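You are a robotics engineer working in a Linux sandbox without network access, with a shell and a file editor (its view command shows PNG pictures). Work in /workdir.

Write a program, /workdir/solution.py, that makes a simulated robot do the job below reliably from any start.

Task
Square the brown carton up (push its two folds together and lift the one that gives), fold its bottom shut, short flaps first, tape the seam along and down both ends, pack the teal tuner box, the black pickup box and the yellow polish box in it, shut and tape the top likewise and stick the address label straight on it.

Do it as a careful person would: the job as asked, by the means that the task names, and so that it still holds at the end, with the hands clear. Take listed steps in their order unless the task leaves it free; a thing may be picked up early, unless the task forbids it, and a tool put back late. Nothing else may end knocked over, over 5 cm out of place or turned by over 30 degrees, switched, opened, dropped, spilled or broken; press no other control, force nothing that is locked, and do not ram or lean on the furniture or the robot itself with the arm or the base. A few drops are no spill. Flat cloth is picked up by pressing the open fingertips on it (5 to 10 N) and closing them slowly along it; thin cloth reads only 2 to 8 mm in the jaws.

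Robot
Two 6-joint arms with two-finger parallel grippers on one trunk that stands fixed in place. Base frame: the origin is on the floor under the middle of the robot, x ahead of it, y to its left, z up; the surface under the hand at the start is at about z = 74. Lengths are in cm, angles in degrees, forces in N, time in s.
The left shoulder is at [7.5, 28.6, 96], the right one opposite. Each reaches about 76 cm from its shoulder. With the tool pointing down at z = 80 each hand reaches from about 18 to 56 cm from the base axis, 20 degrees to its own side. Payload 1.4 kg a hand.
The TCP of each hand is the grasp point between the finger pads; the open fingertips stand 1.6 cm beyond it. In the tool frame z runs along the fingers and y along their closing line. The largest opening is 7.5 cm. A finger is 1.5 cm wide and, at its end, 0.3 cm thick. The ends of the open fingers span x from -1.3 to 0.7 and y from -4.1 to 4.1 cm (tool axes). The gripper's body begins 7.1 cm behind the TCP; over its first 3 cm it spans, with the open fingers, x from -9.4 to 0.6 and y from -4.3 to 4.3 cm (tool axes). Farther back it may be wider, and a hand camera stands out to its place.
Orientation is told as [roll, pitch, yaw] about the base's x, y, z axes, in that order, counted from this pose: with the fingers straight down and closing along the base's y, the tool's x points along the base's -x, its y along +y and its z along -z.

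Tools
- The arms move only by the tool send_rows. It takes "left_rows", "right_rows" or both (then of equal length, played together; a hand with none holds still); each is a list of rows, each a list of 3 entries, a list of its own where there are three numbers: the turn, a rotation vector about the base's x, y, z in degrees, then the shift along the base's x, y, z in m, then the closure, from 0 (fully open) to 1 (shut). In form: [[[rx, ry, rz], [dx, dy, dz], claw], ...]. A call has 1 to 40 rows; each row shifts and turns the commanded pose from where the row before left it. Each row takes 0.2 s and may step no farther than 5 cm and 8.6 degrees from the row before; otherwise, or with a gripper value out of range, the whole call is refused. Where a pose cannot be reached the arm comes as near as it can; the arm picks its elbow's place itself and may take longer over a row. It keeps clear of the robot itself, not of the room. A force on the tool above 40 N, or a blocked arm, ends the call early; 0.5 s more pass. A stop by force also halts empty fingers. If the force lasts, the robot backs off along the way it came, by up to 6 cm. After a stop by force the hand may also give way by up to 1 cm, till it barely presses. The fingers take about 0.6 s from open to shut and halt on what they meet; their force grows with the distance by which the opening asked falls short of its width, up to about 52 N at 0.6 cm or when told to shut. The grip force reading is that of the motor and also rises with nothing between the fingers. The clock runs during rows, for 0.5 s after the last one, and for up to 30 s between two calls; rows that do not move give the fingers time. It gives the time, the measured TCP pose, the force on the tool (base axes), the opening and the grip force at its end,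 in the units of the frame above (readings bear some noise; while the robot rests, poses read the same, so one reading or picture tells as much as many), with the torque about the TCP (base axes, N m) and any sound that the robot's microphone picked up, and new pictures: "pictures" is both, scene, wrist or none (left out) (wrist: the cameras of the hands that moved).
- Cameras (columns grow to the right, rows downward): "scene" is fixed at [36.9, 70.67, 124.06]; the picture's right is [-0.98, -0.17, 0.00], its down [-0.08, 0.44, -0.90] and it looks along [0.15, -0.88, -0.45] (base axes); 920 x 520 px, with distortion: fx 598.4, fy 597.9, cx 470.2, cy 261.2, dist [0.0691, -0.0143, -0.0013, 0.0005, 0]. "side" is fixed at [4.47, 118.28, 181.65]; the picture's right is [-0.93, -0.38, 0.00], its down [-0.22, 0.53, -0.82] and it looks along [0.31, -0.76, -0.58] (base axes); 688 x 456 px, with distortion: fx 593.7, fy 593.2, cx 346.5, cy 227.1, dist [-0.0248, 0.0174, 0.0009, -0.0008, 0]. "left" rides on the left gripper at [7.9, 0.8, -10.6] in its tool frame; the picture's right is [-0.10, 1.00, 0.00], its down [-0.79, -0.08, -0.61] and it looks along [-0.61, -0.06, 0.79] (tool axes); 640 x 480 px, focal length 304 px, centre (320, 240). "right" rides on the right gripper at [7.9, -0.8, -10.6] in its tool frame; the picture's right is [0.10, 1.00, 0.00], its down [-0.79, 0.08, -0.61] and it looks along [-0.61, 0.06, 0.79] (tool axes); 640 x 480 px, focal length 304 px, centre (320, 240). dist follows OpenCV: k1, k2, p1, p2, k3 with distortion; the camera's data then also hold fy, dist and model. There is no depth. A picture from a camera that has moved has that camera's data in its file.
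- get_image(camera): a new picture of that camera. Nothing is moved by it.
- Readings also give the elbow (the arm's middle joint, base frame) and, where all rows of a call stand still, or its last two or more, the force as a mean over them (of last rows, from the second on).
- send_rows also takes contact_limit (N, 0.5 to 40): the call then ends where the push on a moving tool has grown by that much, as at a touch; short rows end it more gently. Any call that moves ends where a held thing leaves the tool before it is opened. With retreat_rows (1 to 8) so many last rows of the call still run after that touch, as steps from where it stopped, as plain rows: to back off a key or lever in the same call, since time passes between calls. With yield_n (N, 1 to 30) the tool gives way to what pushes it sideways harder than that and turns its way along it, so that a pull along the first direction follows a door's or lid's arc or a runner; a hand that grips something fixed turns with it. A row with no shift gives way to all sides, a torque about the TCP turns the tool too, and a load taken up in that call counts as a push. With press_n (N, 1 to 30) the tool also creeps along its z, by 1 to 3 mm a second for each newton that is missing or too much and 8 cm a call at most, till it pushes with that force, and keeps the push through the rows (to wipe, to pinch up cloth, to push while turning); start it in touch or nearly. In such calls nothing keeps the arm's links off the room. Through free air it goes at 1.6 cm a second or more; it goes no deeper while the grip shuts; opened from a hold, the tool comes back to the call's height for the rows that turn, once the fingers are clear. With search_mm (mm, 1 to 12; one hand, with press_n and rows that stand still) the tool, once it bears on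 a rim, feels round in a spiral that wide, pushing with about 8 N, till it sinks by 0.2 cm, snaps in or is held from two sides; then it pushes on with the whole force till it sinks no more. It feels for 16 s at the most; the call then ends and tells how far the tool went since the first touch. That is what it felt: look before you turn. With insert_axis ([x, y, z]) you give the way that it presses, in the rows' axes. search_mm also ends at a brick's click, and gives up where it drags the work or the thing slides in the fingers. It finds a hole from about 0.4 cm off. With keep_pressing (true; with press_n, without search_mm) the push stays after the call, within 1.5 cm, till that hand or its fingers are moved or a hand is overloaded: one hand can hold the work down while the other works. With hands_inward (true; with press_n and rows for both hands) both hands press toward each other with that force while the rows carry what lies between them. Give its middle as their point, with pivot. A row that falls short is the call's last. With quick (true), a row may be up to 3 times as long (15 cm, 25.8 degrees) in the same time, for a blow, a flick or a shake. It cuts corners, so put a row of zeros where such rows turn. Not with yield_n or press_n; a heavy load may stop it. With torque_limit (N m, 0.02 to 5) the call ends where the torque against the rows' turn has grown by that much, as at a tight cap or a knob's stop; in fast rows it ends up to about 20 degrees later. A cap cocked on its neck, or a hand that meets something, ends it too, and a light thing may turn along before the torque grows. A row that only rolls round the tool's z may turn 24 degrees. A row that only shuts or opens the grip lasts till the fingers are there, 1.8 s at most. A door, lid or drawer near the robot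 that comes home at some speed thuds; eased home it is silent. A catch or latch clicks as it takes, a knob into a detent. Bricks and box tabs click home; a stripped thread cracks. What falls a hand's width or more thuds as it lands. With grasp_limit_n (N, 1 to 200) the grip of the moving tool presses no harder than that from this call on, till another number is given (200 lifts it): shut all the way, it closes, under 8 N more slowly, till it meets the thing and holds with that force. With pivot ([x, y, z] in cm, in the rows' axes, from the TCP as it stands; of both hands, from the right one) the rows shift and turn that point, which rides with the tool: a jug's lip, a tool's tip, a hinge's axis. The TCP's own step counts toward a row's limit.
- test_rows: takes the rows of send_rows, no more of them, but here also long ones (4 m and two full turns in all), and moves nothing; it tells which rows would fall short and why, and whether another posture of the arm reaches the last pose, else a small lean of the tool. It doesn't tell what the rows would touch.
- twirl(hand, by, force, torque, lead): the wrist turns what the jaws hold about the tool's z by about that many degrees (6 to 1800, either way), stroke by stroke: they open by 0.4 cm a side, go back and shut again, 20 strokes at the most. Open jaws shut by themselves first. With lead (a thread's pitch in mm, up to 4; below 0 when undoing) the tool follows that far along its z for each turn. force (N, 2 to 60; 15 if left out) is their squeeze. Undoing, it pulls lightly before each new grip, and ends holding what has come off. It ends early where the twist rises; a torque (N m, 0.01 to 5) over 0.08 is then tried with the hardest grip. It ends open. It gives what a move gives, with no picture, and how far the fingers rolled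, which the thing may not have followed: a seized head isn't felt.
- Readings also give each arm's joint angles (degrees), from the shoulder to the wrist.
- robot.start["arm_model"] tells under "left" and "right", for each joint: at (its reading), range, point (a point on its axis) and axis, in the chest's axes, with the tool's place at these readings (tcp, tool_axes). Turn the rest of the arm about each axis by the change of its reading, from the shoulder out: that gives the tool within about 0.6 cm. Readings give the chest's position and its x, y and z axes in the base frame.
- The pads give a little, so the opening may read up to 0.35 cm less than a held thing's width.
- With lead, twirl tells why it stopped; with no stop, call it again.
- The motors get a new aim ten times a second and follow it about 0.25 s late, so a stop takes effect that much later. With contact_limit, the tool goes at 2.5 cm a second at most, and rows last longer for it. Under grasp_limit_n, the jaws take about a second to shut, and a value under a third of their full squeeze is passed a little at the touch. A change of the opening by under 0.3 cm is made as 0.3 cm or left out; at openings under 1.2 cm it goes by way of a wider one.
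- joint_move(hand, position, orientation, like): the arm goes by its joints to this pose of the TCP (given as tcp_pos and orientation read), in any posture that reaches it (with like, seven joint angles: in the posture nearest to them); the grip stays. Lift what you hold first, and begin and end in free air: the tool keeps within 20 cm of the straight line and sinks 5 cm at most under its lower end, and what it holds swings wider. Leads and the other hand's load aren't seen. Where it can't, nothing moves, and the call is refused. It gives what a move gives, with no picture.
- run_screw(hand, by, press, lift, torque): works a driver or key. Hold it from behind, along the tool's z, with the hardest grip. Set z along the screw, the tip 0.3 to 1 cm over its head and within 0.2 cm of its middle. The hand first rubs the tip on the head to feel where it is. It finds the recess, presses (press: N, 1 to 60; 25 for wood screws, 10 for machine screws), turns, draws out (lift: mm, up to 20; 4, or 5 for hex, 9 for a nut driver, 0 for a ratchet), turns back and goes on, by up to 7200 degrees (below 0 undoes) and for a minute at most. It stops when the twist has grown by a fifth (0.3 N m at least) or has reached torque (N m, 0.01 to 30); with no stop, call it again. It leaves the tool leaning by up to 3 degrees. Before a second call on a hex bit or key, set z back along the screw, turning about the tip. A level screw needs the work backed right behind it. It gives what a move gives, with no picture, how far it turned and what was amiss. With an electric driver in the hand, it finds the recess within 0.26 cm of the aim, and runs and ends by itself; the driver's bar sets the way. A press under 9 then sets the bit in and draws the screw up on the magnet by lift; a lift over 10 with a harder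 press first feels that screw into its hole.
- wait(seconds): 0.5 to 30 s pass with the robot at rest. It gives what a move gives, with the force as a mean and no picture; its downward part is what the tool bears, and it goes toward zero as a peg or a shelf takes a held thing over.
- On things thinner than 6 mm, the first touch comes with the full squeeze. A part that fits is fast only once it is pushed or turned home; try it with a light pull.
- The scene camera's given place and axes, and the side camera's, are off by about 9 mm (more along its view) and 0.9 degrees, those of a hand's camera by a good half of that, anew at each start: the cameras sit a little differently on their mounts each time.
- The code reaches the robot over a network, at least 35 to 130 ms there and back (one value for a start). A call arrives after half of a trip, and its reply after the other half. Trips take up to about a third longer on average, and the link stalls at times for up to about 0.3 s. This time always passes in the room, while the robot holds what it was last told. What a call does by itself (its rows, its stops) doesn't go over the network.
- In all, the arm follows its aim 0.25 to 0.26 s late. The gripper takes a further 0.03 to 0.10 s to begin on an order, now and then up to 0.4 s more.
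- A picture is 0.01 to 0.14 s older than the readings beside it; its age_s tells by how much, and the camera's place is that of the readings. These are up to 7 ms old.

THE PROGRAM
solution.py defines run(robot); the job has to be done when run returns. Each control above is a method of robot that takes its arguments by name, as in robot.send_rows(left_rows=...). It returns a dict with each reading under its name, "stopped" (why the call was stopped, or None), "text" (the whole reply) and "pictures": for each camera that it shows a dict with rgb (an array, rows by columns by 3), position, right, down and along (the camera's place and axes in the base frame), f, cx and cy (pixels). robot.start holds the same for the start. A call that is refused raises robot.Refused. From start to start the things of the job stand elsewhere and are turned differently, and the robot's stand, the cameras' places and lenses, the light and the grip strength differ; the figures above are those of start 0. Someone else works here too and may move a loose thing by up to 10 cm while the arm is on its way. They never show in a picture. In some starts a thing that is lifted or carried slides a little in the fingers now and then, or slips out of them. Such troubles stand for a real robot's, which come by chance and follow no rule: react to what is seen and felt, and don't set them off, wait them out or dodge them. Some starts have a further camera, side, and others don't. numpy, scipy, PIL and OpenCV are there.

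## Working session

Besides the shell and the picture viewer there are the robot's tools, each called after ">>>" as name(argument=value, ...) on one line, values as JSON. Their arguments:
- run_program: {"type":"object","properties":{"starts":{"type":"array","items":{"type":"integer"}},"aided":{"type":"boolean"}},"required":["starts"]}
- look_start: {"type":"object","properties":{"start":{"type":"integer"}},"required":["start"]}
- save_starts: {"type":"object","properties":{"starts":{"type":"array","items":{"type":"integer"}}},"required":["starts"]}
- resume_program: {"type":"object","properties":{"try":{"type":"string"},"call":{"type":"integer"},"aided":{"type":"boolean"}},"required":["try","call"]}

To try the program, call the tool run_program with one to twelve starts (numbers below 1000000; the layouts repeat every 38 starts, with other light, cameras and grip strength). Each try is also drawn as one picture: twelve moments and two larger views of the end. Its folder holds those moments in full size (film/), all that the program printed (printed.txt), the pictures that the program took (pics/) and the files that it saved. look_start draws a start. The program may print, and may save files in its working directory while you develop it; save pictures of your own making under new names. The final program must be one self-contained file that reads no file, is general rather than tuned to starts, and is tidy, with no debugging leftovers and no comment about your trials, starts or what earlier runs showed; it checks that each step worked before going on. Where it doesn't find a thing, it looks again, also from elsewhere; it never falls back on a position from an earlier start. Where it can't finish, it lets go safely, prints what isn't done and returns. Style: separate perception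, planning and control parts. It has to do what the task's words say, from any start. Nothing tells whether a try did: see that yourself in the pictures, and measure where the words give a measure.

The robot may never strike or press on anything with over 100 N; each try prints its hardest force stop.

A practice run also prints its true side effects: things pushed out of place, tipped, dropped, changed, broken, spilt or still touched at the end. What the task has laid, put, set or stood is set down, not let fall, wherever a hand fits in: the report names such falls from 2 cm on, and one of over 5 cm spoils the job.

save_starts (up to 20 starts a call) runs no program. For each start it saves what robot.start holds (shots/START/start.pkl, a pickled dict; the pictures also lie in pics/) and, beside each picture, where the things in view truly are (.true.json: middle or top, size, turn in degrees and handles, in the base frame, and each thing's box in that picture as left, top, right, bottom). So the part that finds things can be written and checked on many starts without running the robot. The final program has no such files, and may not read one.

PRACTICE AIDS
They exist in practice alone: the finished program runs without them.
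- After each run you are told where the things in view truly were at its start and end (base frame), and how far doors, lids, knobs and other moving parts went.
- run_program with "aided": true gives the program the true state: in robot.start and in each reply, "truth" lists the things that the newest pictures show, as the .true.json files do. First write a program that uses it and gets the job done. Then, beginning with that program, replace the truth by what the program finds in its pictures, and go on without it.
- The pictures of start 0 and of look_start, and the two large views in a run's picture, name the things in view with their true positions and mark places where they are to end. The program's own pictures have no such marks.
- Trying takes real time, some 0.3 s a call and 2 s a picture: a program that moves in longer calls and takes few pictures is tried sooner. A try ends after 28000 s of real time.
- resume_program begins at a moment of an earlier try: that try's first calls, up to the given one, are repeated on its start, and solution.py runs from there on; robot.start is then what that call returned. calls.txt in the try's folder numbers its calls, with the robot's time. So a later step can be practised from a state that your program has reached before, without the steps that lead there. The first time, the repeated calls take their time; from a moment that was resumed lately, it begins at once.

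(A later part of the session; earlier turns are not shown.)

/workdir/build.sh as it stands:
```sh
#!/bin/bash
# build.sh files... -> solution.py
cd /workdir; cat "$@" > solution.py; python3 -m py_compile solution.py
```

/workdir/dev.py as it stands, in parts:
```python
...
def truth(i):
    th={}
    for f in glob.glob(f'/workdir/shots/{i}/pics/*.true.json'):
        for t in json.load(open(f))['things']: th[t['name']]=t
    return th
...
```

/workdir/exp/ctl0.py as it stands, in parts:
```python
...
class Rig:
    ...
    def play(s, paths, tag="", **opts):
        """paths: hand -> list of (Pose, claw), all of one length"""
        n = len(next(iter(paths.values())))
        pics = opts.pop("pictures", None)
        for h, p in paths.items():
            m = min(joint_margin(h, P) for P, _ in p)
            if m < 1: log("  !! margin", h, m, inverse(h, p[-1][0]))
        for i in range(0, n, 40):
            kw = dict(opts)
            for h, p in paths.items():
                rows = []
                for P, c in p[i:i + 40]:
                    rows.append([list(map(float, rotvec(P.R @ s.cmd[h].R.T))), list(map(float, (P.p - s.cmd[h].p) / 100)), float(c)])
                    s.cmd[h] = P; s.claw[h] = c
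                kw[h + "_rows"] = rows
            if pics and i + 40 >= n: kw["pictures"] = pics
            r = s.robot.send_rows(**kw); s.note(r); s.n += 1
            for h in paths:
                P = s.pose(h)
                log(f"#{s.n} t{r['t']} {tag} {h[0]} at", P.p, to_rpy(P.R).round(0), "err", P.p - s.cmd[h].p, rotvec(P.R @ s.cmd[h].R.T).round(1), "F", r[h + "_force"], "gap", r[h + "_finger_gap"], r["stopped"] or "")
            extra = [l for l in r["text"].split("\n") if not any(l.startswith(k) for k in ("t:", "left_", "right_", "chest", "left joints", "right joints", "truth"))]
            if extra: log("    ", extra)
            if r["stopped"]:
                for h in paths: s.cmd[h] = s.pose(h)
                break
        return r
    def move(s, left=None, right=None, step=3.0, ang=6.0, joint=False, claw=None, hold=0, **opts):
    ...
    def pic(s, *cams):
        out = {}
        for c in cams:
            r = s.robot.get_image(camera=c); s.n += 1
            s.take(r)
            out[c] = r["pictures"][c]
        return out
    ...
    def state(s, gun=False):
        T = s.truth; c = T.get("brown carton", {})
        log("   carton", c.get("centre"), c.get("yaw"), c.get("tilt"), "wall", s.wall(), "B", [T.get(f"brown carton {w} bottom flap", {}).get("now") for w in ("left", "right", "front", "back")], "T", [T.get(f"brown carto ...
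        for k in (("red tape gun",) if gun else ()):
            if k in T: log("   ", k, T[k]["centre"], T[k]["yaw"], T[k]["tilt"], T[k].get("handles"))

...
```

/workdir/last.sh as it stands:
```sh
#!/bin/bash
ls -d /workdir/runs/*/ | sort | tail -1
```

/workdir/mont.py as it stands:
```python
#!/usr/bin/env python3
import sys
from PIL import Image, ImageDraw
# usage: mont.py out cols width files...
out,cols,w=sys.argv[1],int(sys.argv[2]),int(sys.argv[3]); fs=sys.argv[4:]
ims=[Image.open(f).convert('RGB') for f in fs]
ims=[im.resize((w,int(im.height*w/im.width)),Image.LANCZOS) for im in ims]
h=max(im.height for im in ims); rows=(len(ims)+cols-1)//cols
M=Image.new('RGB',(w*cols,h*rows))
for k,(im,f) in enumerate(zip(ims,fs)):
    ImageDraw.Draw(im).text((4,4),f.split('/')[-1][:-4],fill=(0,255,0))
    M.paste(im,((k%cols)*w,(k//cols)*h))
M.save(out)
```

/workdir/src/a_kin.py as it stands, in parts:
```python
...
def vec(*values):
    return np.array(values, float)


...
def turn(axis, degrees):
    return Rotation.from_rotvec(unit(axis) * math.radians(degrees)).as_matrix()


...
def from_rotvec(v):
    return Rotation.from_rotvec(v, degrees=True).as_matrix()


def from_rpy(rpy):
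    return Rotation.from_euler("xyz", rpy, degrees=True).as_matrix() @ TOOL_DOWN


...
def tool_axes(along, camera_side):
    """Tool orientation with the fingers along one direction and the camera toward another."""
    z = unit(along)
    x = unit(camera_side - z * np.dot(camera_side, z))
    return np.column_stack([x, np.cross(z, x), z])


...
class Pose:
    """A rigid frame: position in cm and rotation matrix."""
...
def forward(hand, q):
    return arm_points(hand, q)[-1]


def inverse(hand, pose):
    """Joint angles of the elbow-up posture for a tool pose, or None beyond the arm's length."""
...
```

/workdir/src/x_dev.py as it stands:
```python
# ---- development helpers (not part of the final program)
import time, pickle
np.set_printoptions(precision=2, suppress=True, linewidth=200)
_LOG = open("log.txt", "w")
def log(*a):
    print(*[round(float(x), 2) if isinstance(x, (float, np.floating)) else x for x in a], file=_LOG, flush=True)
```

```bash
cd /workdir
sed -i 's/if extra: log("    ", extra)/extra = [l[:150] for l in extra if not l.startswith("stops so far")]\n            if extra: log("    ", extra)/' exp/ctl0.py
cat > exp/e3.py <<'E'
def run(robot):
    g = Rig(robot)
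    g.pic("side"); g.state()
    c = g.truth["brown carton"]; C = Pose(c["centre"][:2] + [74.0], turn(Z, c["yaw"]))
    ex, ey = C.R[:, 0], C.R[:, 1]
    def tip(p, lean=0):
        R = turn(ey, lean) @ tool_axes(-Z, -ey)
        return Pose(p - R[:, 2] * 1.6, R)
    def at(ph, s, lean, dx=0, dz=-1.0):
        a = math.radians(ph)
        return tip(C(10.5 + s + 16 * math.cos(a) + dx, 0, 16 * math.sin(a) + dz), lean)
    def look(): g.pic("side"); g.state()
    g.move(left=tip(C(-11.4 + 3, 0, 0.1), -25), right=at(75, 3, 12), step=0.6, ang=3); look()
    g.move(left=tip(C(-11.4 + 7, 0, 0.1), -35), right=at(90, 7, 20), step=0.6, ang=3); look()
    g.move(left=tip(C(-11.4 + 9, 0, 0.1), -45), right=at(105, 9, 35, 0, -0.5), step=0.6, ang=3); look()
    g.pic("scene", "right", "left")
    g.move(left=tip(C(-11.4 + 9, 0, 0.1), -55), right=at(115, 9, 45, 0, -0.5), step=0.6, ang=3); look()
    g.move(right=[at(p, 9, 45, 0, -0.5) for p in (105, 95, 85, 75, 65, 55, 45)], step=1.2); look()
    g.pic("scene")
E
./build.sh src/a_kin.py src/x_dev.py exp/ctl0.py exp/e3.py
```

```text
(no output)
```

>>> resume_program(try="runs/006_start35", call=25, aided=true)

```text
start 35: the program ran to its end; ended at 51 s after 15 calls; force stops 4, the hardest at 44 N; side effects: none; picture: runs/010_start35/film.png
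truly, at the start (base frame, cm): brown carton middle [46.5, 5.5, 74.2], turned -90.0 degrees; teal tuner box middle [42.6, -37.8, 76.0], turned 83.0 degrees; brown carton inside top [42.0, 5.5, 82.3], turned -90.0 degrees; black pickup box middle [34.5, -32.0, 75.7], turned -90.0 degrees; yellow polish box middle [48.4, -27.3, 75.7], turned 3.0 degrees; address label middle [63.5, -33.0, 81.5], turned -90.0 degrees; brown carton front bottom flap middle [37.4, 5.5, 74.2], turned to 0.0 degrees (shut 90.0, open 0.0); brown carton left bottom flap middle [37.8, 8.5, 74.8], turned to 0.0 degrees (shut 90.0, open 0.0); brown carton back bottom flap middle [37.4, -10.5, 75.1], turned to 0.0 degrees (shut 90.0, open 0.0); brown carton left wall middle [46.5, 8.5, 74.8], turned to 2.0 degrees (shut 90.0, open 0.0); brown carton back wall middle [46.5, -10.5, 75.1], turned to 178.0 degrees (shut 90.0, open 0.0); brown carton back top flap middle [55.6, -10.5, 75.1], turned to 0.0 degrees (shut 90.0, open 0.0); brown carton left top flap middle [55.2, 8.5, 74.8], turned to 0.0 degrees (shut 90.0, open 0.0); brown carton front top flap middle [55.6, 5.5, 74.2], turned to 0.0 degrees (shut 90.0, open 0.0); red tape gun middle [48.9, 27.2, 76.9], turned 5.0 degrees; label feeder middle [66.1, -33.0, 77.7], turned -90.0 degrees
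truly, at the end (base frame, cm): brown carton middle [46.5, 6.3, 74.2], turned -89.0 degrees; teal tuner box middle [42.6, -37.8, 76.0], turned 83.0 degrees; brown carton inside top [42.0, 6.2, 82.3], turned -89.0 degrees; black pickup box middle [34.5, -32.0, 75.7], turned -90.0 degrees; yellow polish box middle [48.4, -27.3, 75.7], turned 3.0 degrees; address label middle [63.5, -33.0, 81.5], turned -90.0 degrees; brown carton left wall middle [46.4, 9.9, 77.5], turned to 21.8 degrees (shut 90.0, open 0.0); red tape gun middle [48.8, 27.6, 76.9], turned 6.0 degrees; brown carton left bottom flap middle [37.7, 9.8, 77.5], turned to 0.0 degrees (shut 90.0, open 0.0); brown carton left top flap middle [55.2, 10.0, 77.5], turned to 0.0 degrees (shut 90.0, open 0.0); brown carton right wall middle [46.7, -12.2, 77.2], turned to 21.8 degrees (shut 90.0, open 0.0); brown carton front bottom flap middle [37.3, 6.2, 74.2], turned to 0.1 degrees (shut 90.0, open 0.0); brown carton front top flap middle [55.6, 6.4, 74.2], turned to 0.1 degrees (shut 90.0, open 0.0); brown carton back wall middle [46.6, -8.6, 80.5], turned to 158.2 degrees (shut 90.0, open 0.0); brown carton right bottom flap middle [37.9, -12.3, 77.2], turned to -0.1 degrees (shut 90.0, open 0.0); brown carton right top flap middle [55.4, -12.1, 77.2], turned to -0.1 degrees (shut 90.0, open 0.0)
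truly, parts that move: brown carton front bottom flap turns from 90 (shut) to 0 (open) degrees: 0 at the start, 0 to 0.1 on the way, 0.1 at the end; brown carton left bottom flap turns from 90 (shut) to 0 (open) degrees: 0 at the start, 0 to 0 on the way, 0 at the end; brown carton back bottom flap turns from 90 (shut) to 0 (open) degrees: 0 at the start, 0 to 0 on the way, 0 at the end; brown carton left wall turns from 90 (shut) to 0 (open) degrees: 2 at the start, 2 to 74.9 on the way, 21.8 at the end; brown carton back wall turns from 90 (shut) to 0 (open) degrees: 178 at the start, 105.1 to 178 on the way, 158.2 at the end; brown carton back top flap turns from 90 (shut) to 0 (open) degrees: 0 at the start, 0 to 0 on the way, 0 at the end; brown carton left top flap turns from 90 (shut) to 0 (open) degrees: 0 at the start, 0 to 0 on the way, 0 at the end; brown carton front top flap turns from 90 (shut) to 0 (open) degrees: 0 at the start, 0 to 0.1 on the way, 0.1 at the end
```

```bash
cd $(/workdir/last.sh); cat log.txt | sed 's/ B \[.*//; s/gap.*0 //' | cut -c1-140; cd pics; ../../../mont.py /workdir/pics/m.png 3 560 $(ls *_side.png | tail -4) $(ls *_scene.png | tail -2)
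```

```text
   carton [46.4, 7.7, 74.4] -90.0 1 wall 68.5
#2 t40.2  l at [46.26 18.73 75.43] [-20.   0.  -1.] err [-0.14  1.95 -0.12] [ 4.8 -0.  -0.8] F [0.2, 13.6, 12.6] 
#2 t40.2  r at [ 46.41 -10.36  89.85] [12.  0. -0.] err [ 0.01 -0.09 -0.17] [-0.3  0.2 -0.5] F [6.3, -0.3, 0.7] 
   carton [46.5, 7.4, 74.2] -89.0 0 wall 67.0
#4 t42.1  l at [46.2 18.7 75.5] [-20.  -0.  -1.] err [-0.2   5.68  0.09] [15.3 -0.3 -1.2] F [-2.5, 1.5, 4.5] stopped in row 7 (left hand): t
#4 t42.1  r at [ 46.35 -10.65  90.09] [16. -0. -0.] err [-0.05 -0.3  -0.41] [-3.6 -0.1 -0.5] F [-2.8, -2.5, 0.2] stopped in row 7 (left hand
     ['stopped in row 7 (left hand): the force on the tool passed its limit at 44 N (the readings are from after the stop); the commanded po
   carton [46.4, 6.9, 74.3] -89.0 1 wall 67.5
#6 t44.5  l at [46.19 18.72 75.47] [-23.   0.  -1.] err [-0.21  7.49  0.24] [21.6  0.1 -0.5] F [3.3, 3.8, 7.9] stopped in row 9 (left hand):
#6 t44.5  r at [46.35 -9.9  89.91] [26.  1. -0.] err [-0.05 -1.32 -0.36] [-9.4  0.7 -0.3] F [-1.0, -2.3, -0.4] stopped in row 9 (left hand):
     ['stopped in row 9 (left hand): the force on the tool passed its limit at 43 N (the readings are from after the stop); the commanded po
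   carton [46.4, 6.9, 74.2] -89.0 0 wall 71.1
#11 t46.4  l at [46.31 18.21 75.46] [-29.   0.  -0.] err [-0.09  6.8   0.44] [26.  -0.1 -0.3] F [0.1, 2.3, 3.1] N (the readings are from aft
#11 t46.4  r at [46.32 -9.27 89.23] [30.  0. -0.] err [-0.08 -3.1   0.1 ] [-15.5   0.4  -0.2] F [-2.1, -1.5, -0.2] N (the readings are from 
     ['stopped in row 6 (left hand): the force on the tool passed its limit at 40 N (the readings are from after the stop); the commanded po
   carton [46.5, 6.3, 74.3] -89.0 0 wall 74.9
#13 t51.2  r at [ 46.48 -24.08  86.13] [45.  0. -0.] err [0.08 0.17 0.18] [ 0.2 -0.  -0.2] F [-4.7, 1.1, -0.2] 
   carton [46.5, 6.3, 74.2] -89.0 0 wall 21.8
```

View /workdir/pics/m.png

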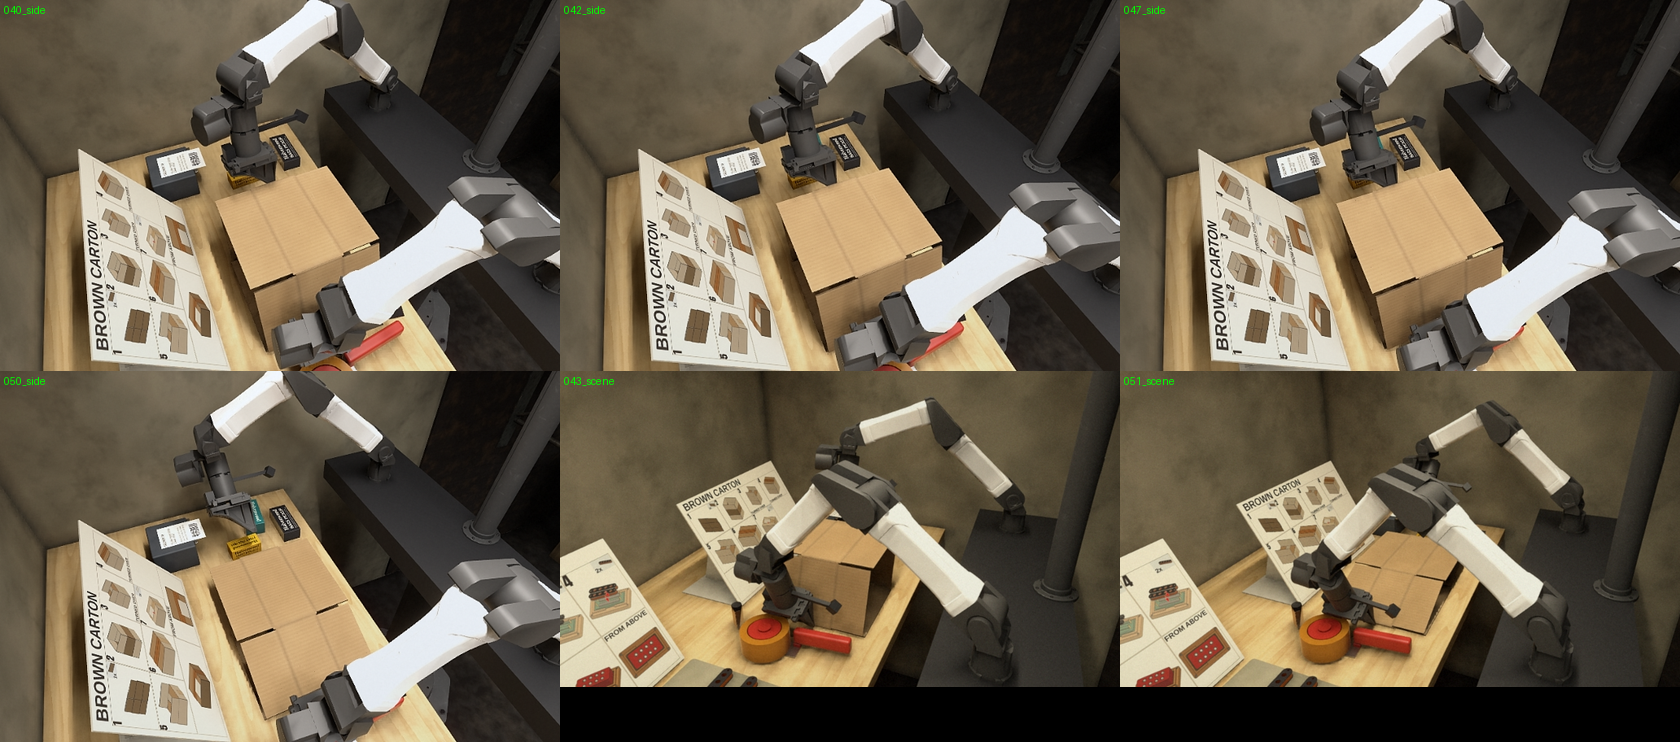

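```bash
cd /workdir
cat > exp/e3.py <<'E'
def run(robot):
    g = Rig(robot)
    g.pic("side"); g.state()
    c = g.truth["brown carton"]; C = Pose(c["centre"][:2] + [74.0], turn(Z, c["yaw"]))
    ex, ey = C.R[:, 0], C.R[:, 1]
    def tip(p, lean=0):
        R = turn(ey, lean) @ tool_axes(-Z, -ey)
        return Pose(p - R[:, 2] * 1.6, R)
    def at(ph, s, lean, dx=0, dz=-1.0):
        a = math.radians(ph)
        return tip(C(10.5 + s + 16 * math.cos(a) + dx, 0, 16 * math.sin(a) + dz), lean)
    def look(): g.pic("side"); g.state()
    g.move(left=tip(C(-11.4, 0, 1.0), -22), step=0.6, ang=3)
    g.move(left=tip(C(-11.4 + 3, 0, 1), -25), right=at(75, 3, 12), step=0.6, ang=3); look()
    g.move(left=tip(C(-11.4 + 7, 0, 1), -35), right=at(90, 7, 20), step=0.6, ang=3); look()
    g.move(left=tip(C(-11.4 + 9, 0, 1), -45), right=at(105, 9, 35, 0, -0.5), step=0.6, ang=3); look()
    g.pic("scene", "right", "left")
    g.move(left=tip(C(-11.4 + 9, 0, 1), -55), right=at(115, 9, 45, 0, -0.5), step=0.6, ang=3); look()
    g.move(right=[at(p, 9, 45, 0, -0.5) for p in (105, 95, 85, 75, 65, 55, 45)], step=1.2); look()
    g.pic("scene")
E
./build.sh src/a_kin.py src/x_dev.py exp/ctl0.py exp/e3.py
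```

```text
(no output)
```

>>> resume_program(try="runs/006_start35", call=25, aided=true)

```text
start 35: the program ran to its end; ended at 52 s after 16 calls; force stops 1, the hardest at 40 N; side effects: post carton left is still touched; picture: runs/011_start35/film.png
truly, at the start (base frame, cm): brown carton middle [46.5, 5.5, 74.2], turned -90.0 degrees; teal tuner box middle [42.6, -37.8, 76.0], turned 83.0 degrees; brown carton inside top [42.0, 5.5, 82.3], turned -90.0 degrees; black pickup box middle [34.5, -32.0, 75.7], turned -90.0 degrees; yellow polish box middle [48.4, -27.3, 75.7], turned 3.0 degrees; address label middle [63.5, -33.0, 81.5], turned -90.0 degrees; brown carton front bottom flap middle [37.4, 5.5, 74.2], turned to 0.0 degrees (shut 90.0, open 0.0); brown carton left bottom flap middle [37.8, 8.5, 74.8], turned to 0.0 degrees (shut 90.0, open 0.0); brown carton back bottom flap middle [37.4, -10.5, 75.1], turned to 0.0 degrees (shut 90.0, open 0.0); brown carton left wall middle [46.5, 8.5, 74.8], turned to 2.0 degrees (shut 90.0, open 0.0); brown carton back wall middle [46.5, -10.5, 75.1], turned to 178.0 degrees (shut 90.0, open 0.0); brown carton back top flap middle [55.6, -10.5, 75.1], turned to 0.0 degrees (shut 90.0, open 0.0); brown carton left top flap middle [55.2, 8.5, 74.8], turned to 0.0 degrees (shut 90.0, open 0.0); brown carton front top flap middle [55.6, 5.5, 74.2], turned to 0.0 degrees (shut 90.0, open 0.0); red tape gun middle [48.9, 27.2, 76.9], turned 5.0 degrees; label feeder middle [66.1, -33.0, 77.7], turned -90.0 degrees
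truly, at the end (base frame, cm): brown carton middle [46.2, -0.7, 74.5], turned -90.0 degrees; teal tuner box middle [42.6, -37.8, 76.0], turned 83.0 degrees; brown carton inside top [41.8, -0.9, 82.6], turned -90.0 degrees; black pickup box middle [34.5, -32.0, 75.7], turned -90.0 degrees; yellow polish box middle [48.4, -27.3, 75.7], turned 3.0 degrees; address label middle [63.5, -33.0, 81.5], turned -90.0 degrees; brown carton left wall middle [46.3, 5.5, 81.4], turned to 53.7 degrees (shut 90.0, open 0.0); brown carton right wall middle [46.2, -16.8, 80.6], turned to 53.7 degrees (shut 90.0, open 0.0); brown carton right top flap middle [54.9, -16.8, 80.6], turned to -0.0 degrees (shut 90.0, open 0.0); brown carton left bottom flap middle [37.5, 5.6, 81.4], turned to 0.0 degrees (shut 90.0, open 0.0); brown carton left top flap middle [55.0, 5.5, 81.3], turned to 0.8 degrees (shut 90.0, open 0.0); brown carton right bottom flap middle [37.4, -16.7, 80.6], turned to -0.0 degrees (shut 90.0, open 0.0); brown carton back wall middle [46.2, -10.5, 87.5], turned to 126.3 degrees (shut 90.0, open 0.0); brown carton front bottom flap middle [37.1, -0.7, 74.5], turned to 0.1 degrees (shut 90.0, open 0.0); brown carton front top flap middle [55.4, -0.7, 74.5], turned to 0.1 degrees (shut 90.0, open 0.0); brown carton back top flap middle [55.3, -10.5, 87.5], turned to 0.0 degrees (shut 90.0, open 0.0)
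truly, parts that move: brown carton front bottom flap turns from 90 (shut) to 0 (open) degrees: 0 at the start, 0 to 0.1 on the way, 0.1 at the end; brown carton left bottom flap turns from 90 (shut) to 0 (open) degrees: 0 at the start, 0 to 0 on the way, 0 at the end; brown carton back bottom flap turns from 90 (shut) to 0 (open) degrees: 0 at the start, 0 to 0 on the way, 0 at the end; brown carton left wall turns from 90 (shut) to 0 (open) degrees: 2 at the start, 2 to 119.8 on the way, 53.7 at the end; brown carton back wall turns from 90 (shut) to 0 (open) degrees: 178 at the start, 60.2 to 178 on the way, 126.3 at the end; brown carton back top flap turns from 90 (shut) to 0 (open) degrees: 0 at the start, 0 to 0 on the way, 0 at the end; brown carton left top flap turns from 90 (shut) to 0 (open) degrees: 0 at the start, 0 to 0.8 on the way, 0.8 at the end; brown carton front top flap turns from 90 (shut) to 0 (open) degrees: 0 at the start, 0 to 0.1 on the way, 0.1 at the end
```

```bash
cd $(/workdir/last.sh); cat log.txt | sed 's/ B \[.*//; s/gap.*0 //' | cut -c1-140; cd pics; ../../../mont.py /workdir/pics/m.png 3 500 $(ls *_side.png | tail -3)
```

```text
   carton [46.4, 7.7, 74.4] -90.0 1 wall 68.5
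#2 t39.6  l at [46.3  19.79 76.  ] [-22.   0.  -0.] err [-0.1   0.09 -0.48] [ 0.5  0.2 -0.3] F [-0.9, 1.2, -2.6] 
#3 t41.2  l at [46.22 17.55 75.92] [-22.   0.  -0.] err [-0.18  0.77 -0.53] [ 2.5  0.1 -0.3] F [-4.3, 3.9, 0.6] 
#3 t41.2  r at [ 46.33 -10.6   89.97] [11.  0. -0.] err [-0.07 -0.33 -0.05] [-1.1  0.  -0.5] F [4.9, -0.5, 3.5] 
   carton [46.4, 5.9, 74.4] -89.0 1 wall 72.7
#5 t43.2  l at [46.33 13.57 75.85] [-33.  -0.  -0.] err [-0.07  0.55 -0.46] [ 2.1 -0.5 -0.3] F [-4.6, 2.4, 1.0] 
#5 t43.2  r at [ 46.48 -10.42  90.36] [19.  0. -1.] err [ 0.08 -0.07 -0.14] [-0.7  0.1 -0.7] F [8.5, 0.1, 1.3] 
   carton [46.5, 1.7, 74.5] -89.0 2 wall 89.9
#7 t44.9  l at [46.3  11.51 75.56] [-44.  -0.   0.] err [-0.1   0.28 -0.57] [ 1.5 -0.2  0. ] F [4.0, 1.8, -3.4] 
#7 t44.9  r at [46.42 -8.63 90.08] [35.  0. -1.] err [ 0.02 -0.05 -0.19] [-0.4  0.4 -0.5] F [1.9, -1.1, 0.3] 
   carton [46.4, -0.5, 74.6] -89.0 1 wall 107.4
#12 t46.7  l at [46.4  11.58 75.46] [-53.  -0.   0.] err [ 0.    0.17 -0.46] [ 1.6 -0.2  0.2] F [0.9, 1.9, -0.4] 
#12 t46.7  r at [46.54 -6.19 89.05] [45. -0. -1.] err [ 0.14 -0.02 -0.08] [-0.1 -0.2 -0.6] F [3.1, -2.5, 1.0] 
   carton [46.2, -0.5, 74.6] -91.0 2 wall 119.8
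#14 t51.5  r at [ 46.52 -24.04  85.98] [45. -0. -1.] err [0.12 0.21 0.03] [ 0.5 -0.2 -0.6] F [-4.7, 1.2, 1.4] 
   carton [46.2, -0.7, 74.5] -90.0 1 wall 53.7
```

View /workdir/pics/m.png

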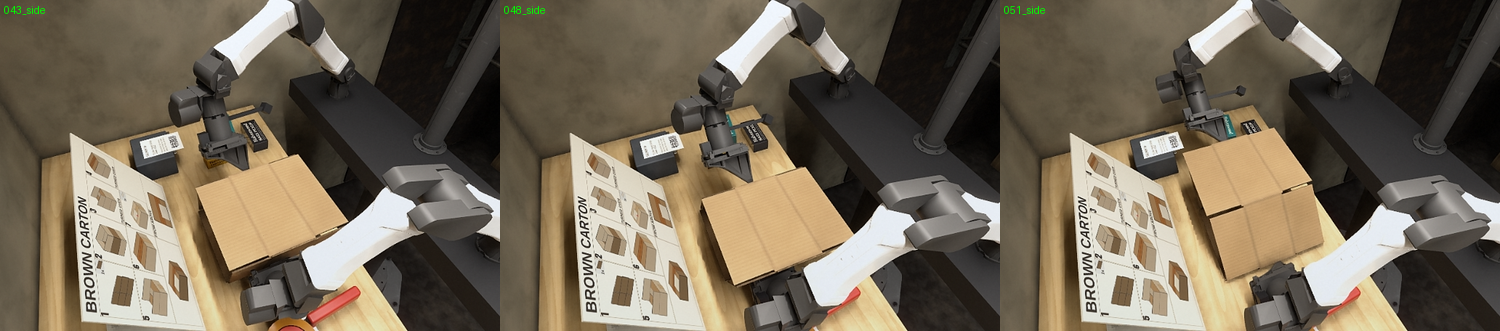

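```bash
cd /workdir
cat > /tmp/t.py <<'E'
exec(open('/workdir/dev.py').read())
import re
def jac(h,q,pt):
    P=forward(h,q); J=np.zeros((3,6))
    for j in range(6):
        d=q.copy(); d[j]+=0.01; J[:,j]=(forward(h,d)(pt)-P(pt))/100/math.radians(0.01)
    return J
A=[];B=[]
for r in ('005','006','008','009','010'):
  for l in open(glob.glob(f'/workdir/runs/{r}_*/log.txt')[0]):
    if not l.startswith('#') or 'stopped' in l: continue
    h='left' if ' l at' in l else 'right'
    a=[np.array([float(x) for x in re.split('[ ,]+',m.strip())]) for m in re.findall(r'\[(.*?)\]',l)]
    P=Pose(a[0],from_rpy(a[1])); Cm=Pose(a[0]-a[2],from_rotvec(-a[3])@P.R); F=a[4]
    q=inverse(h,P);qc=inverse(h,Cm)
    if q is None or qc is None or np.linalg.norm(F)<9: continue
    A.append(np.radians(q-qc));B.append(jac(h,q,vec(0,0,1.4)).T@F)
A=np.array(A);B=np.array(B);print(len(A))
for j in range(6):
    k=(B[:,j]@B[:,j])/(A[:,j]@B[:,j]); print(j+1,round(k,1),np.corrcoef(A[:,j],B[:,j])[0,1].round(3),np.std(B[:,j]).round(2),np.std(B[:,j]-k*A[:,j]).round(2))
E
python3 /tmp/t.py
```

```text
50
1 333.6 0.952 2.25 0.81
2 379.6 0.796 2.02 1.51
3 1093.4 0.236 1.35 5.02
4 29.6 0.381 0.81 0.89
5 14.0 0.972 1.09 0.27
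6 14.1 0.878 0.28 0.13
```

```bash
cd /workdir; ls; cat build.sh; cat exp/ctl0.py
```

```text
__pycache__
build.sh
dev.py
exp
last.sh
mont.py
pics
runs
shots
solution.py
src
start0
tools_summary.py
#!/bin/bash
# build.sh files... -> solution.py
cd /workdir; cat "$@" > solution.py; python3 -m py_compile solution.py
CAMERA_IN_TOOL = {
    "left": Pose((7.9, 0.8, -10.6), Rotation.from_matrix(np.array([[-0.10, 1.0, 0.0], [-0.79, -0.08, -0.61], [-0.61, -0.06, 0.79]]).T).as_matrix()),
    "right": Pose((7.9, -0.8, -10.6), Rotation.from_matrix(np.array([[0.10, 1.0, 0.0], [-0.79, 0.08, -0.61], [-0.61, 0.06, 0.79]]).T).as_matrix()),
}
class Rig:
    def __init__(s, robot):
        s.robot = robot; s.r = robot.start; s.truth = {}; s.n = 0; s._wall = None
        s.cmd = {h: s.pose(h) for h in SIDE}
        s.claw = {h: 0.0 if s.r[h + "_finger_gap"] > 7 else 1.0 for h in SIDE}
        s.note(s.r)
    def note(s, r):
        s.r = r
        s.take(r)
    def pose(s, h):
        return Pose(s.r[h + "_tcp_pos"], from_rpy(s.r[h + "_orientation"]))
    def q(s, h):
        return np.delete(s.r[h + "_joint angles"], 2)
    def play(s, paths, tag="", **opts):
        """paths: hand -> list of (Pose, claw), all of one length"""
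        n = len(next(iter(paths.values())))
        pics = opts.pop("pictures", None)
        for h, p in paths.items():
            m = min(joint_margin(h, P) for P, _ in p)
            if m < 1: log("  !! margin", h, m, inverse(h, p[-1][0]))
        for i in range(0, n, 40):
            kw = dict(opts)
            for h, p in paths.items():
                rows = []
                for P, c in p[i:i + 40]:
                    rows.append([list(map(float, rotvec(P.R @ s.cmd[h].R.T))), list(map(float, (P.p - s.cmd[h].p) / 100)), float(c)])
                    s.cmd[h] = P; s.claw[h] = c
                kw[h + "_rows"] = rows
            if pics and i + 40 >= n: kw["pictures"] = pics
            r = s.robot.send_rows(**kw); s.note(r); s.n += 1
            for h in paths:
                P = s.pose(h)
                log(f"#{s.n} t{r['t']} {tag} {h[0]} at", P.p, to_rpy(P.R).round(0), "err", P.p - s.cmd[h].p, rotvec(P.R @ s.cmd[h].R.T).round(1), "F", r[h + "_force"], "gap", r[h + "_finger_gap"], r["stopped"] or "")
            extra = [l for l in r["text"].split("\n") if not any(l.startswith(k) for k in ("t:", "left_", "right_", "chest", "left joints", "right joints", "truth"))]
            extra = [l[:150] for l in extra if not l.startswith("stops so far")]
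            if extra: log("    ", extra)
            if r["stopped"]:
                for h in paths: s.cmd[h] = s.pose(h)
                break
        return r
    def move(s, left=None, right=None, step=3.0, ang=6.0, joint=False, claw=None, hold=0, **opts):
        goals = {h: (g if isinstance(g, list) else [g]) for h, g in (("left", left), ("right", right)) if g is not None}
        claw = claw or {}
        m = max(len(g) for g in goals.values())
        paths = {h: [] for h in goals}; cur = {h: s.cmd[h] for h in goals}
        for k in range(m):
            nxt = {h: g[min(k, len(g) - 1)] for h, g in goals.items()}
            n = 1
            while True:
                seg = {}
                for h in goals:
                    if joint:
                        qa, qb = inverse(h, cur[h]), inverse(h, nxt[h])
                        seg[h] = [forward(h, qa + (qb - qa) * (j + 1) / n) for j in range(n)]
                    else:
                        seg[h] = [cur[h].toward(nxt[h], (j + 1) / n) for j in range(n)]
                worst = max(max(a.gap(b)[0] / step, a.gap(b)[1] / ang) for h in goals for a, b in zip([cur[h]] + seg[h], seg[h]))
                if worst <= 1.001: break
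                n = max(n + 1, int(n * worst))
            for h in goals: paths[h] += [(P, claw.get(h, s.claw[h])) for P in seg[h]]
            cur = nxt
        for h in goals: paths[h] += [paths[h][-1]] * hold
        return s.play(paths, **opts)
    def go(s, h, goal, c=None, **k):
        return s.move(**{h: goal}, claw=None if c is None else {h: c}, **k)
    def grip(s, h, c, n=3, **k):
        return s.play({h: [(s.cmd[h], c)] * n}, **k)
    def pic(s, *cams):
        out = {}
        for c in cams:
            r = s.robot.get_image(camera=c); s.n += 1
            s.take(r)
            out[c] = r["pictures"][c]
        return out
    def wall(s):
        return s._wall
    def take(s, r):
        for t in r.get("truth", []) or []:
            s.truth[t["name"]] = t
            if t["name"].endswith("wall"): s._wall = round(180 - t["now"], 1) if "back" in t["name"] else t["now"]
    def state(s, gun=False):
        T = s.truth; c = T.get("brown carton", {})
        log("   carton", c.get("centre"), c.get("yaw"), c.get("tilt"), "wall", s.wall(), "B", [T.get(f"brown carton {w} bottom flap", {}).get("now") for w in ("left", "right", "front", "back")], "T", [T.get(f"brown carton {w} top flap", {}).get("now") for w in ("left", "right", "front", "back")])
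        for k in (("red tape gun",) if gun else ()):
            if k in T: log("   ", k, T[k]["centre"], T[k]["yaw"], T[k]["tilt"], T[k].get("handles"))

def look_pose(h, eye, target, row=130, near=None):
    best = None
    d = unit(np.asarray(target, float) - eye)
    for roll in range(0, 360, 10):
        ref = turn(d, roll) @ unit(np.cross(d, vec(0.1, 0.2, 0.97)))
        C = np.column_stack([ref, np.cross(d, ref), d]) @ turn(X, -math.degrees(math.atan((240 - row) / 303.5)))
        P = Pose(eye, C) @ CAMERA_IN_TOOL[h].inv()
        m = joint_margin(h, P)
        if P.p[2] < 84: m = min(m, P.p[2] - 84)
        if best is None or m > best[0]: best = (m, P)
    return best
```

```bash
cd /workdir; cat src/a_kin.py; cat src/x_dev.py; cat dev.py; ls runs exp
```

```text
import math
import numpy as np
import cv2
from scipy.spatial.transform import Rotation
from scipy.optimize import least_squares

# ---------------------------------------------------------------- geometry

X, Y, Z = np.eye(3)
TOOL_DOWN = np.diag([-1.0, 1.0, -1.0])


def vec(*values):
    return np.array(values, float)


def unit(v):
    return np.asarray(v, float) / np.linalg.norm(v)


def turn(axis, degrees):
    return Rotation.from_rotvec(unit(axis) * math.radians(degrees)).as_matrix()


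def rotvec(R):
    return Rotation.from_matrix(R).as_rotvec(degrees=True)


def from_rotvec(v):
    return Rotation.from_rotvec(v, degrees=True).as_matrix()


def from_rpy(rpy):
    return Rotation.from_euler("xyz", rpy, degrees=True).as_matrix() @ TOOL_DOWN


def to_rpy(R):
    return Rotation.from_matrix(R @ TOOL_DOWN).as_euler("xyz", degrees=True)


def tool_axes(along, camera_side):
    """Tool orientation with the fingers along one direction and the camera toward another."""
    z = unit(along)
    x = unit(camera_side - z * np.dot(camera_side, z))
    return np.column_stack([x, np.cross(z, x), z])


def wrap(degrees, period=360.0):
    return (degrees + period / 2) % period - period / 2


class Pose:
    """A rigid frame: position in cm and rotation matrix."""

    def __init__(self, p=(0, 0, 0), R=None):
        self.p = np.array(p, float)
        self.R = np.eye(3) if R is None else np.array(R, float)

    def __matmul__(self, other):
        return Pose(self.p + self.R @ other.p, self.R @ other.R)

    def __call__(self, *points):
        pts = np.asarray(points[0] if len(points) == 1 else points, float)
        return pts @ self.R.T + self.p

    def inv(self):
        return Pose(-self.R.T @ self.p, self.R.T)

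    def shifted(self, d):
        return Pose(self.p + d, self.R)

    def advanced(self, d):
        return Pose(self.p + self.R[:, 2] * d, self.R)

    def turned(self, axis, degrees, about=None):
        T = turn(axis, degrees)
        about = self.p if about is None else about
        return Pose(about + T @ (self.p - about), T @ self.R)

    def toward(self, other, s):
        return Pose(self.p + s * (other.p - self.p), from_rotvec(s * rotvec(other.R @ self.R.T)) @ self.R)

    def gap(self, other):
        return np.linalg.norm(self.p - other.p), np.linalg.norm(rotvec(other.R @ self.R.T))

    @property
    def yaw(self):
        return math.degrees(math.atan2(self.R[1, 0], self.R[0, 0]))


# ---------------------------------------------------------------- arm kinematics

JOINT_LOW = vec(-148, -88, 2, -88, 2, -118)
JOINT_HIGH = vec(173, 118, 175, 88, 178, 118)
SHOULDER_OUT, SHOULDER_Z, UPPER_ARM, FOREARM, FOREARM_BEND, WRIST_LINK = 2.0, 96.0, 26.4, 25.22, 13.76, 7.4
WRIST_IN_TOOL = vec(-4.4, 0.0, -16.65)
SIDE = {"left": 1.0, "right": -1.0}


def arm_base(hand):
    return vec(6.0, 30.0 * SIDE[hand], SHOULDER_Z)


def arm_points(hand, q):
    """Shoulder, elbow, the two wrist joints and the tool pose at the joint angles q."""
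    s = SIDE[hand]
    heading = turn(Z, -s * q[0])
    shoulder = arm_base(hand) + heading @ X * SHOULDER_OUT
    elbow = shoulder + heading @ turn(Y, q[1]) @ Z * UPPER_ARM
    wrist = elbow + heading @ turn(Y, q[1] + q[2] - FOREARM_BEND) @ Z * FOREARM
    link = heading @ turn(Y, q[1] + q[2] + q[3])
    centre = wrist + link @ Z * WRIST_LINK
    R = link @ turn(X, -s * (q[4] - 90)) @ turn(Z, -s * q[5])
    return shoulder, elbow, wrist, centre, Pose(centre - R @ WRIST_IN_TOOL, R)


def forward(hand, q):
    return arm_points(hand, q)[-1]


def inverse(hand, pose):
    """Joint angles of the elbow-up posture for a tool pose, or None beyond the arm's length."""
    s = SIDE[hand]
    w = pose(WRIST_IN_TOOL) - arm_base(hand)
    azimuth = math.degrees(math.atan2(w[1], w[0]))
    local = turn(Z, -azimuth) @ pose.R
    pitch = math.degrees(math.atan2(local[0, 2], local[2, 2])) % 360
    rest = turn(Y, -pitch) @ local
    swing = math.degrees(math.atan2(-rest[1, 2], rest[2, 2]))
    roll = math.degrees(math.atan2(-rest[0, 1], rest[0, 0]))
    r = math.hypot(w[0], w[1]) - SHOULDER_OUT - WRIST_LINK * math.sin(math.radians(pitch))
    h = w[2] - WRIST_LINK * math.cos(math.radians(pitch))
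    c = (r * r + h * h - UPPER_ARM ** 2 - FOREARM ** 2) / (2 * UPPER_ARM * FOREARM)
    if abs(c) > 1:
        return None
    bend = math.acos(c)
    q2 = math.degrees(math.atan2(r, h) - math.atan2(FOREARM * math.sin(bend), UPPER_ARM + FOREARM * c))
    q3 = math.degrees(bend) + FOREARM_BEND
    return vec(-s * azimuth, q2, q3, pitch - q2 - q3, 90 - s * swing, -s * roll)


def joint_margin(hand, pose):
    """Degrees by which a tool pose stays inside the joint ranges; negative where it is out of reach."""
    q = inverse(hand, pose)
    if q is None:
        return -90.0
    return float(min((q - JOINT_LOW).min(), (JOINT_HIGH - q).min(), q[2] - 24.0))
# ---- development helpers (not part of the final program)
import time, pickle
np.set_printoptions(precision=2, suppress=True, linewidth=200)
_LOG = open("log.txt", "w")
def log(*a):
    print(*[round(float(x), 2) if isinstance(x, (float, np.floating)) else x for x in a], file=_LOG, flush=True)
# offline helpers
import json, pickle, glob, os, sys
exec(open('/workdir/src/a_kin.py').read())
np.set_printoptions(precision=2, suppress=True, linewidth=200)
def load(path):
    d=json.load(open(path[:-4]+'.json')); d['rgb']=cv2.imread(path)[:,:,::-1].copy(); return d
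def campose(d):
    M=np.array([d['right'],d['down'],d['along']],float).T
    return Pose(d['position'],Rotation.from_matrix(M).as_matrix())
def proj(d,pts,P=None):
    P=P or campose(d); c=P.inv()(np.asarray(pts,float))
    return np.stack([d['f']*c[...,0]/c[...,2]+d['cx'],d['f']*c[...,1]/c[...,2]+d['cy']],-1)
def truth(i):
    th={}
    for f in glob.glob(f'/workdir/shots/{i}/pics/*.true.json'):
        for t in json.load(open(f))['things']: th[t['name']]=t
    return th
def draw(im,uv,col=(255,0,0),closed=True):
    cv2.polylines(im,[np.round(np.asarray(uv)*16).astype(np.int32)],closed,col,1,cv2.LINE_AA,4)
def save(im,name='/workdir/pics/m.png'): cv2.imwrite(name,im[:,:,::-1])
def grid(ims,cols,w=None):
    if w: ims=[cv2.resize(i,(w,int(i.shape[0]*w/i.shape[1])),interpolation=cv2.INTER_AREA) for i in ims]
    h=max(i.shape[0] for i in ims); ww=max(i.shape[1] for i in ims); rows=(len(ims)+cols-1)//cols
    M=np.zeros((rows*h,cols*ww,3),np.uint8)
    for k,i in enumerate(ims): M[(k//cols)*h:(k//cols)*h+i.shape[0],(k%cols)*ww:(k%cols)*ww+i.shape[1]]=i
    return M
exp:
ctl0.py
e1.py
e2.py
e3.py
e4.py
e5.py

runs:
003_start1
004_start35
005_start35
006_start35
007_start35
008_start35
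009_start35
010_start35
011_start35
```

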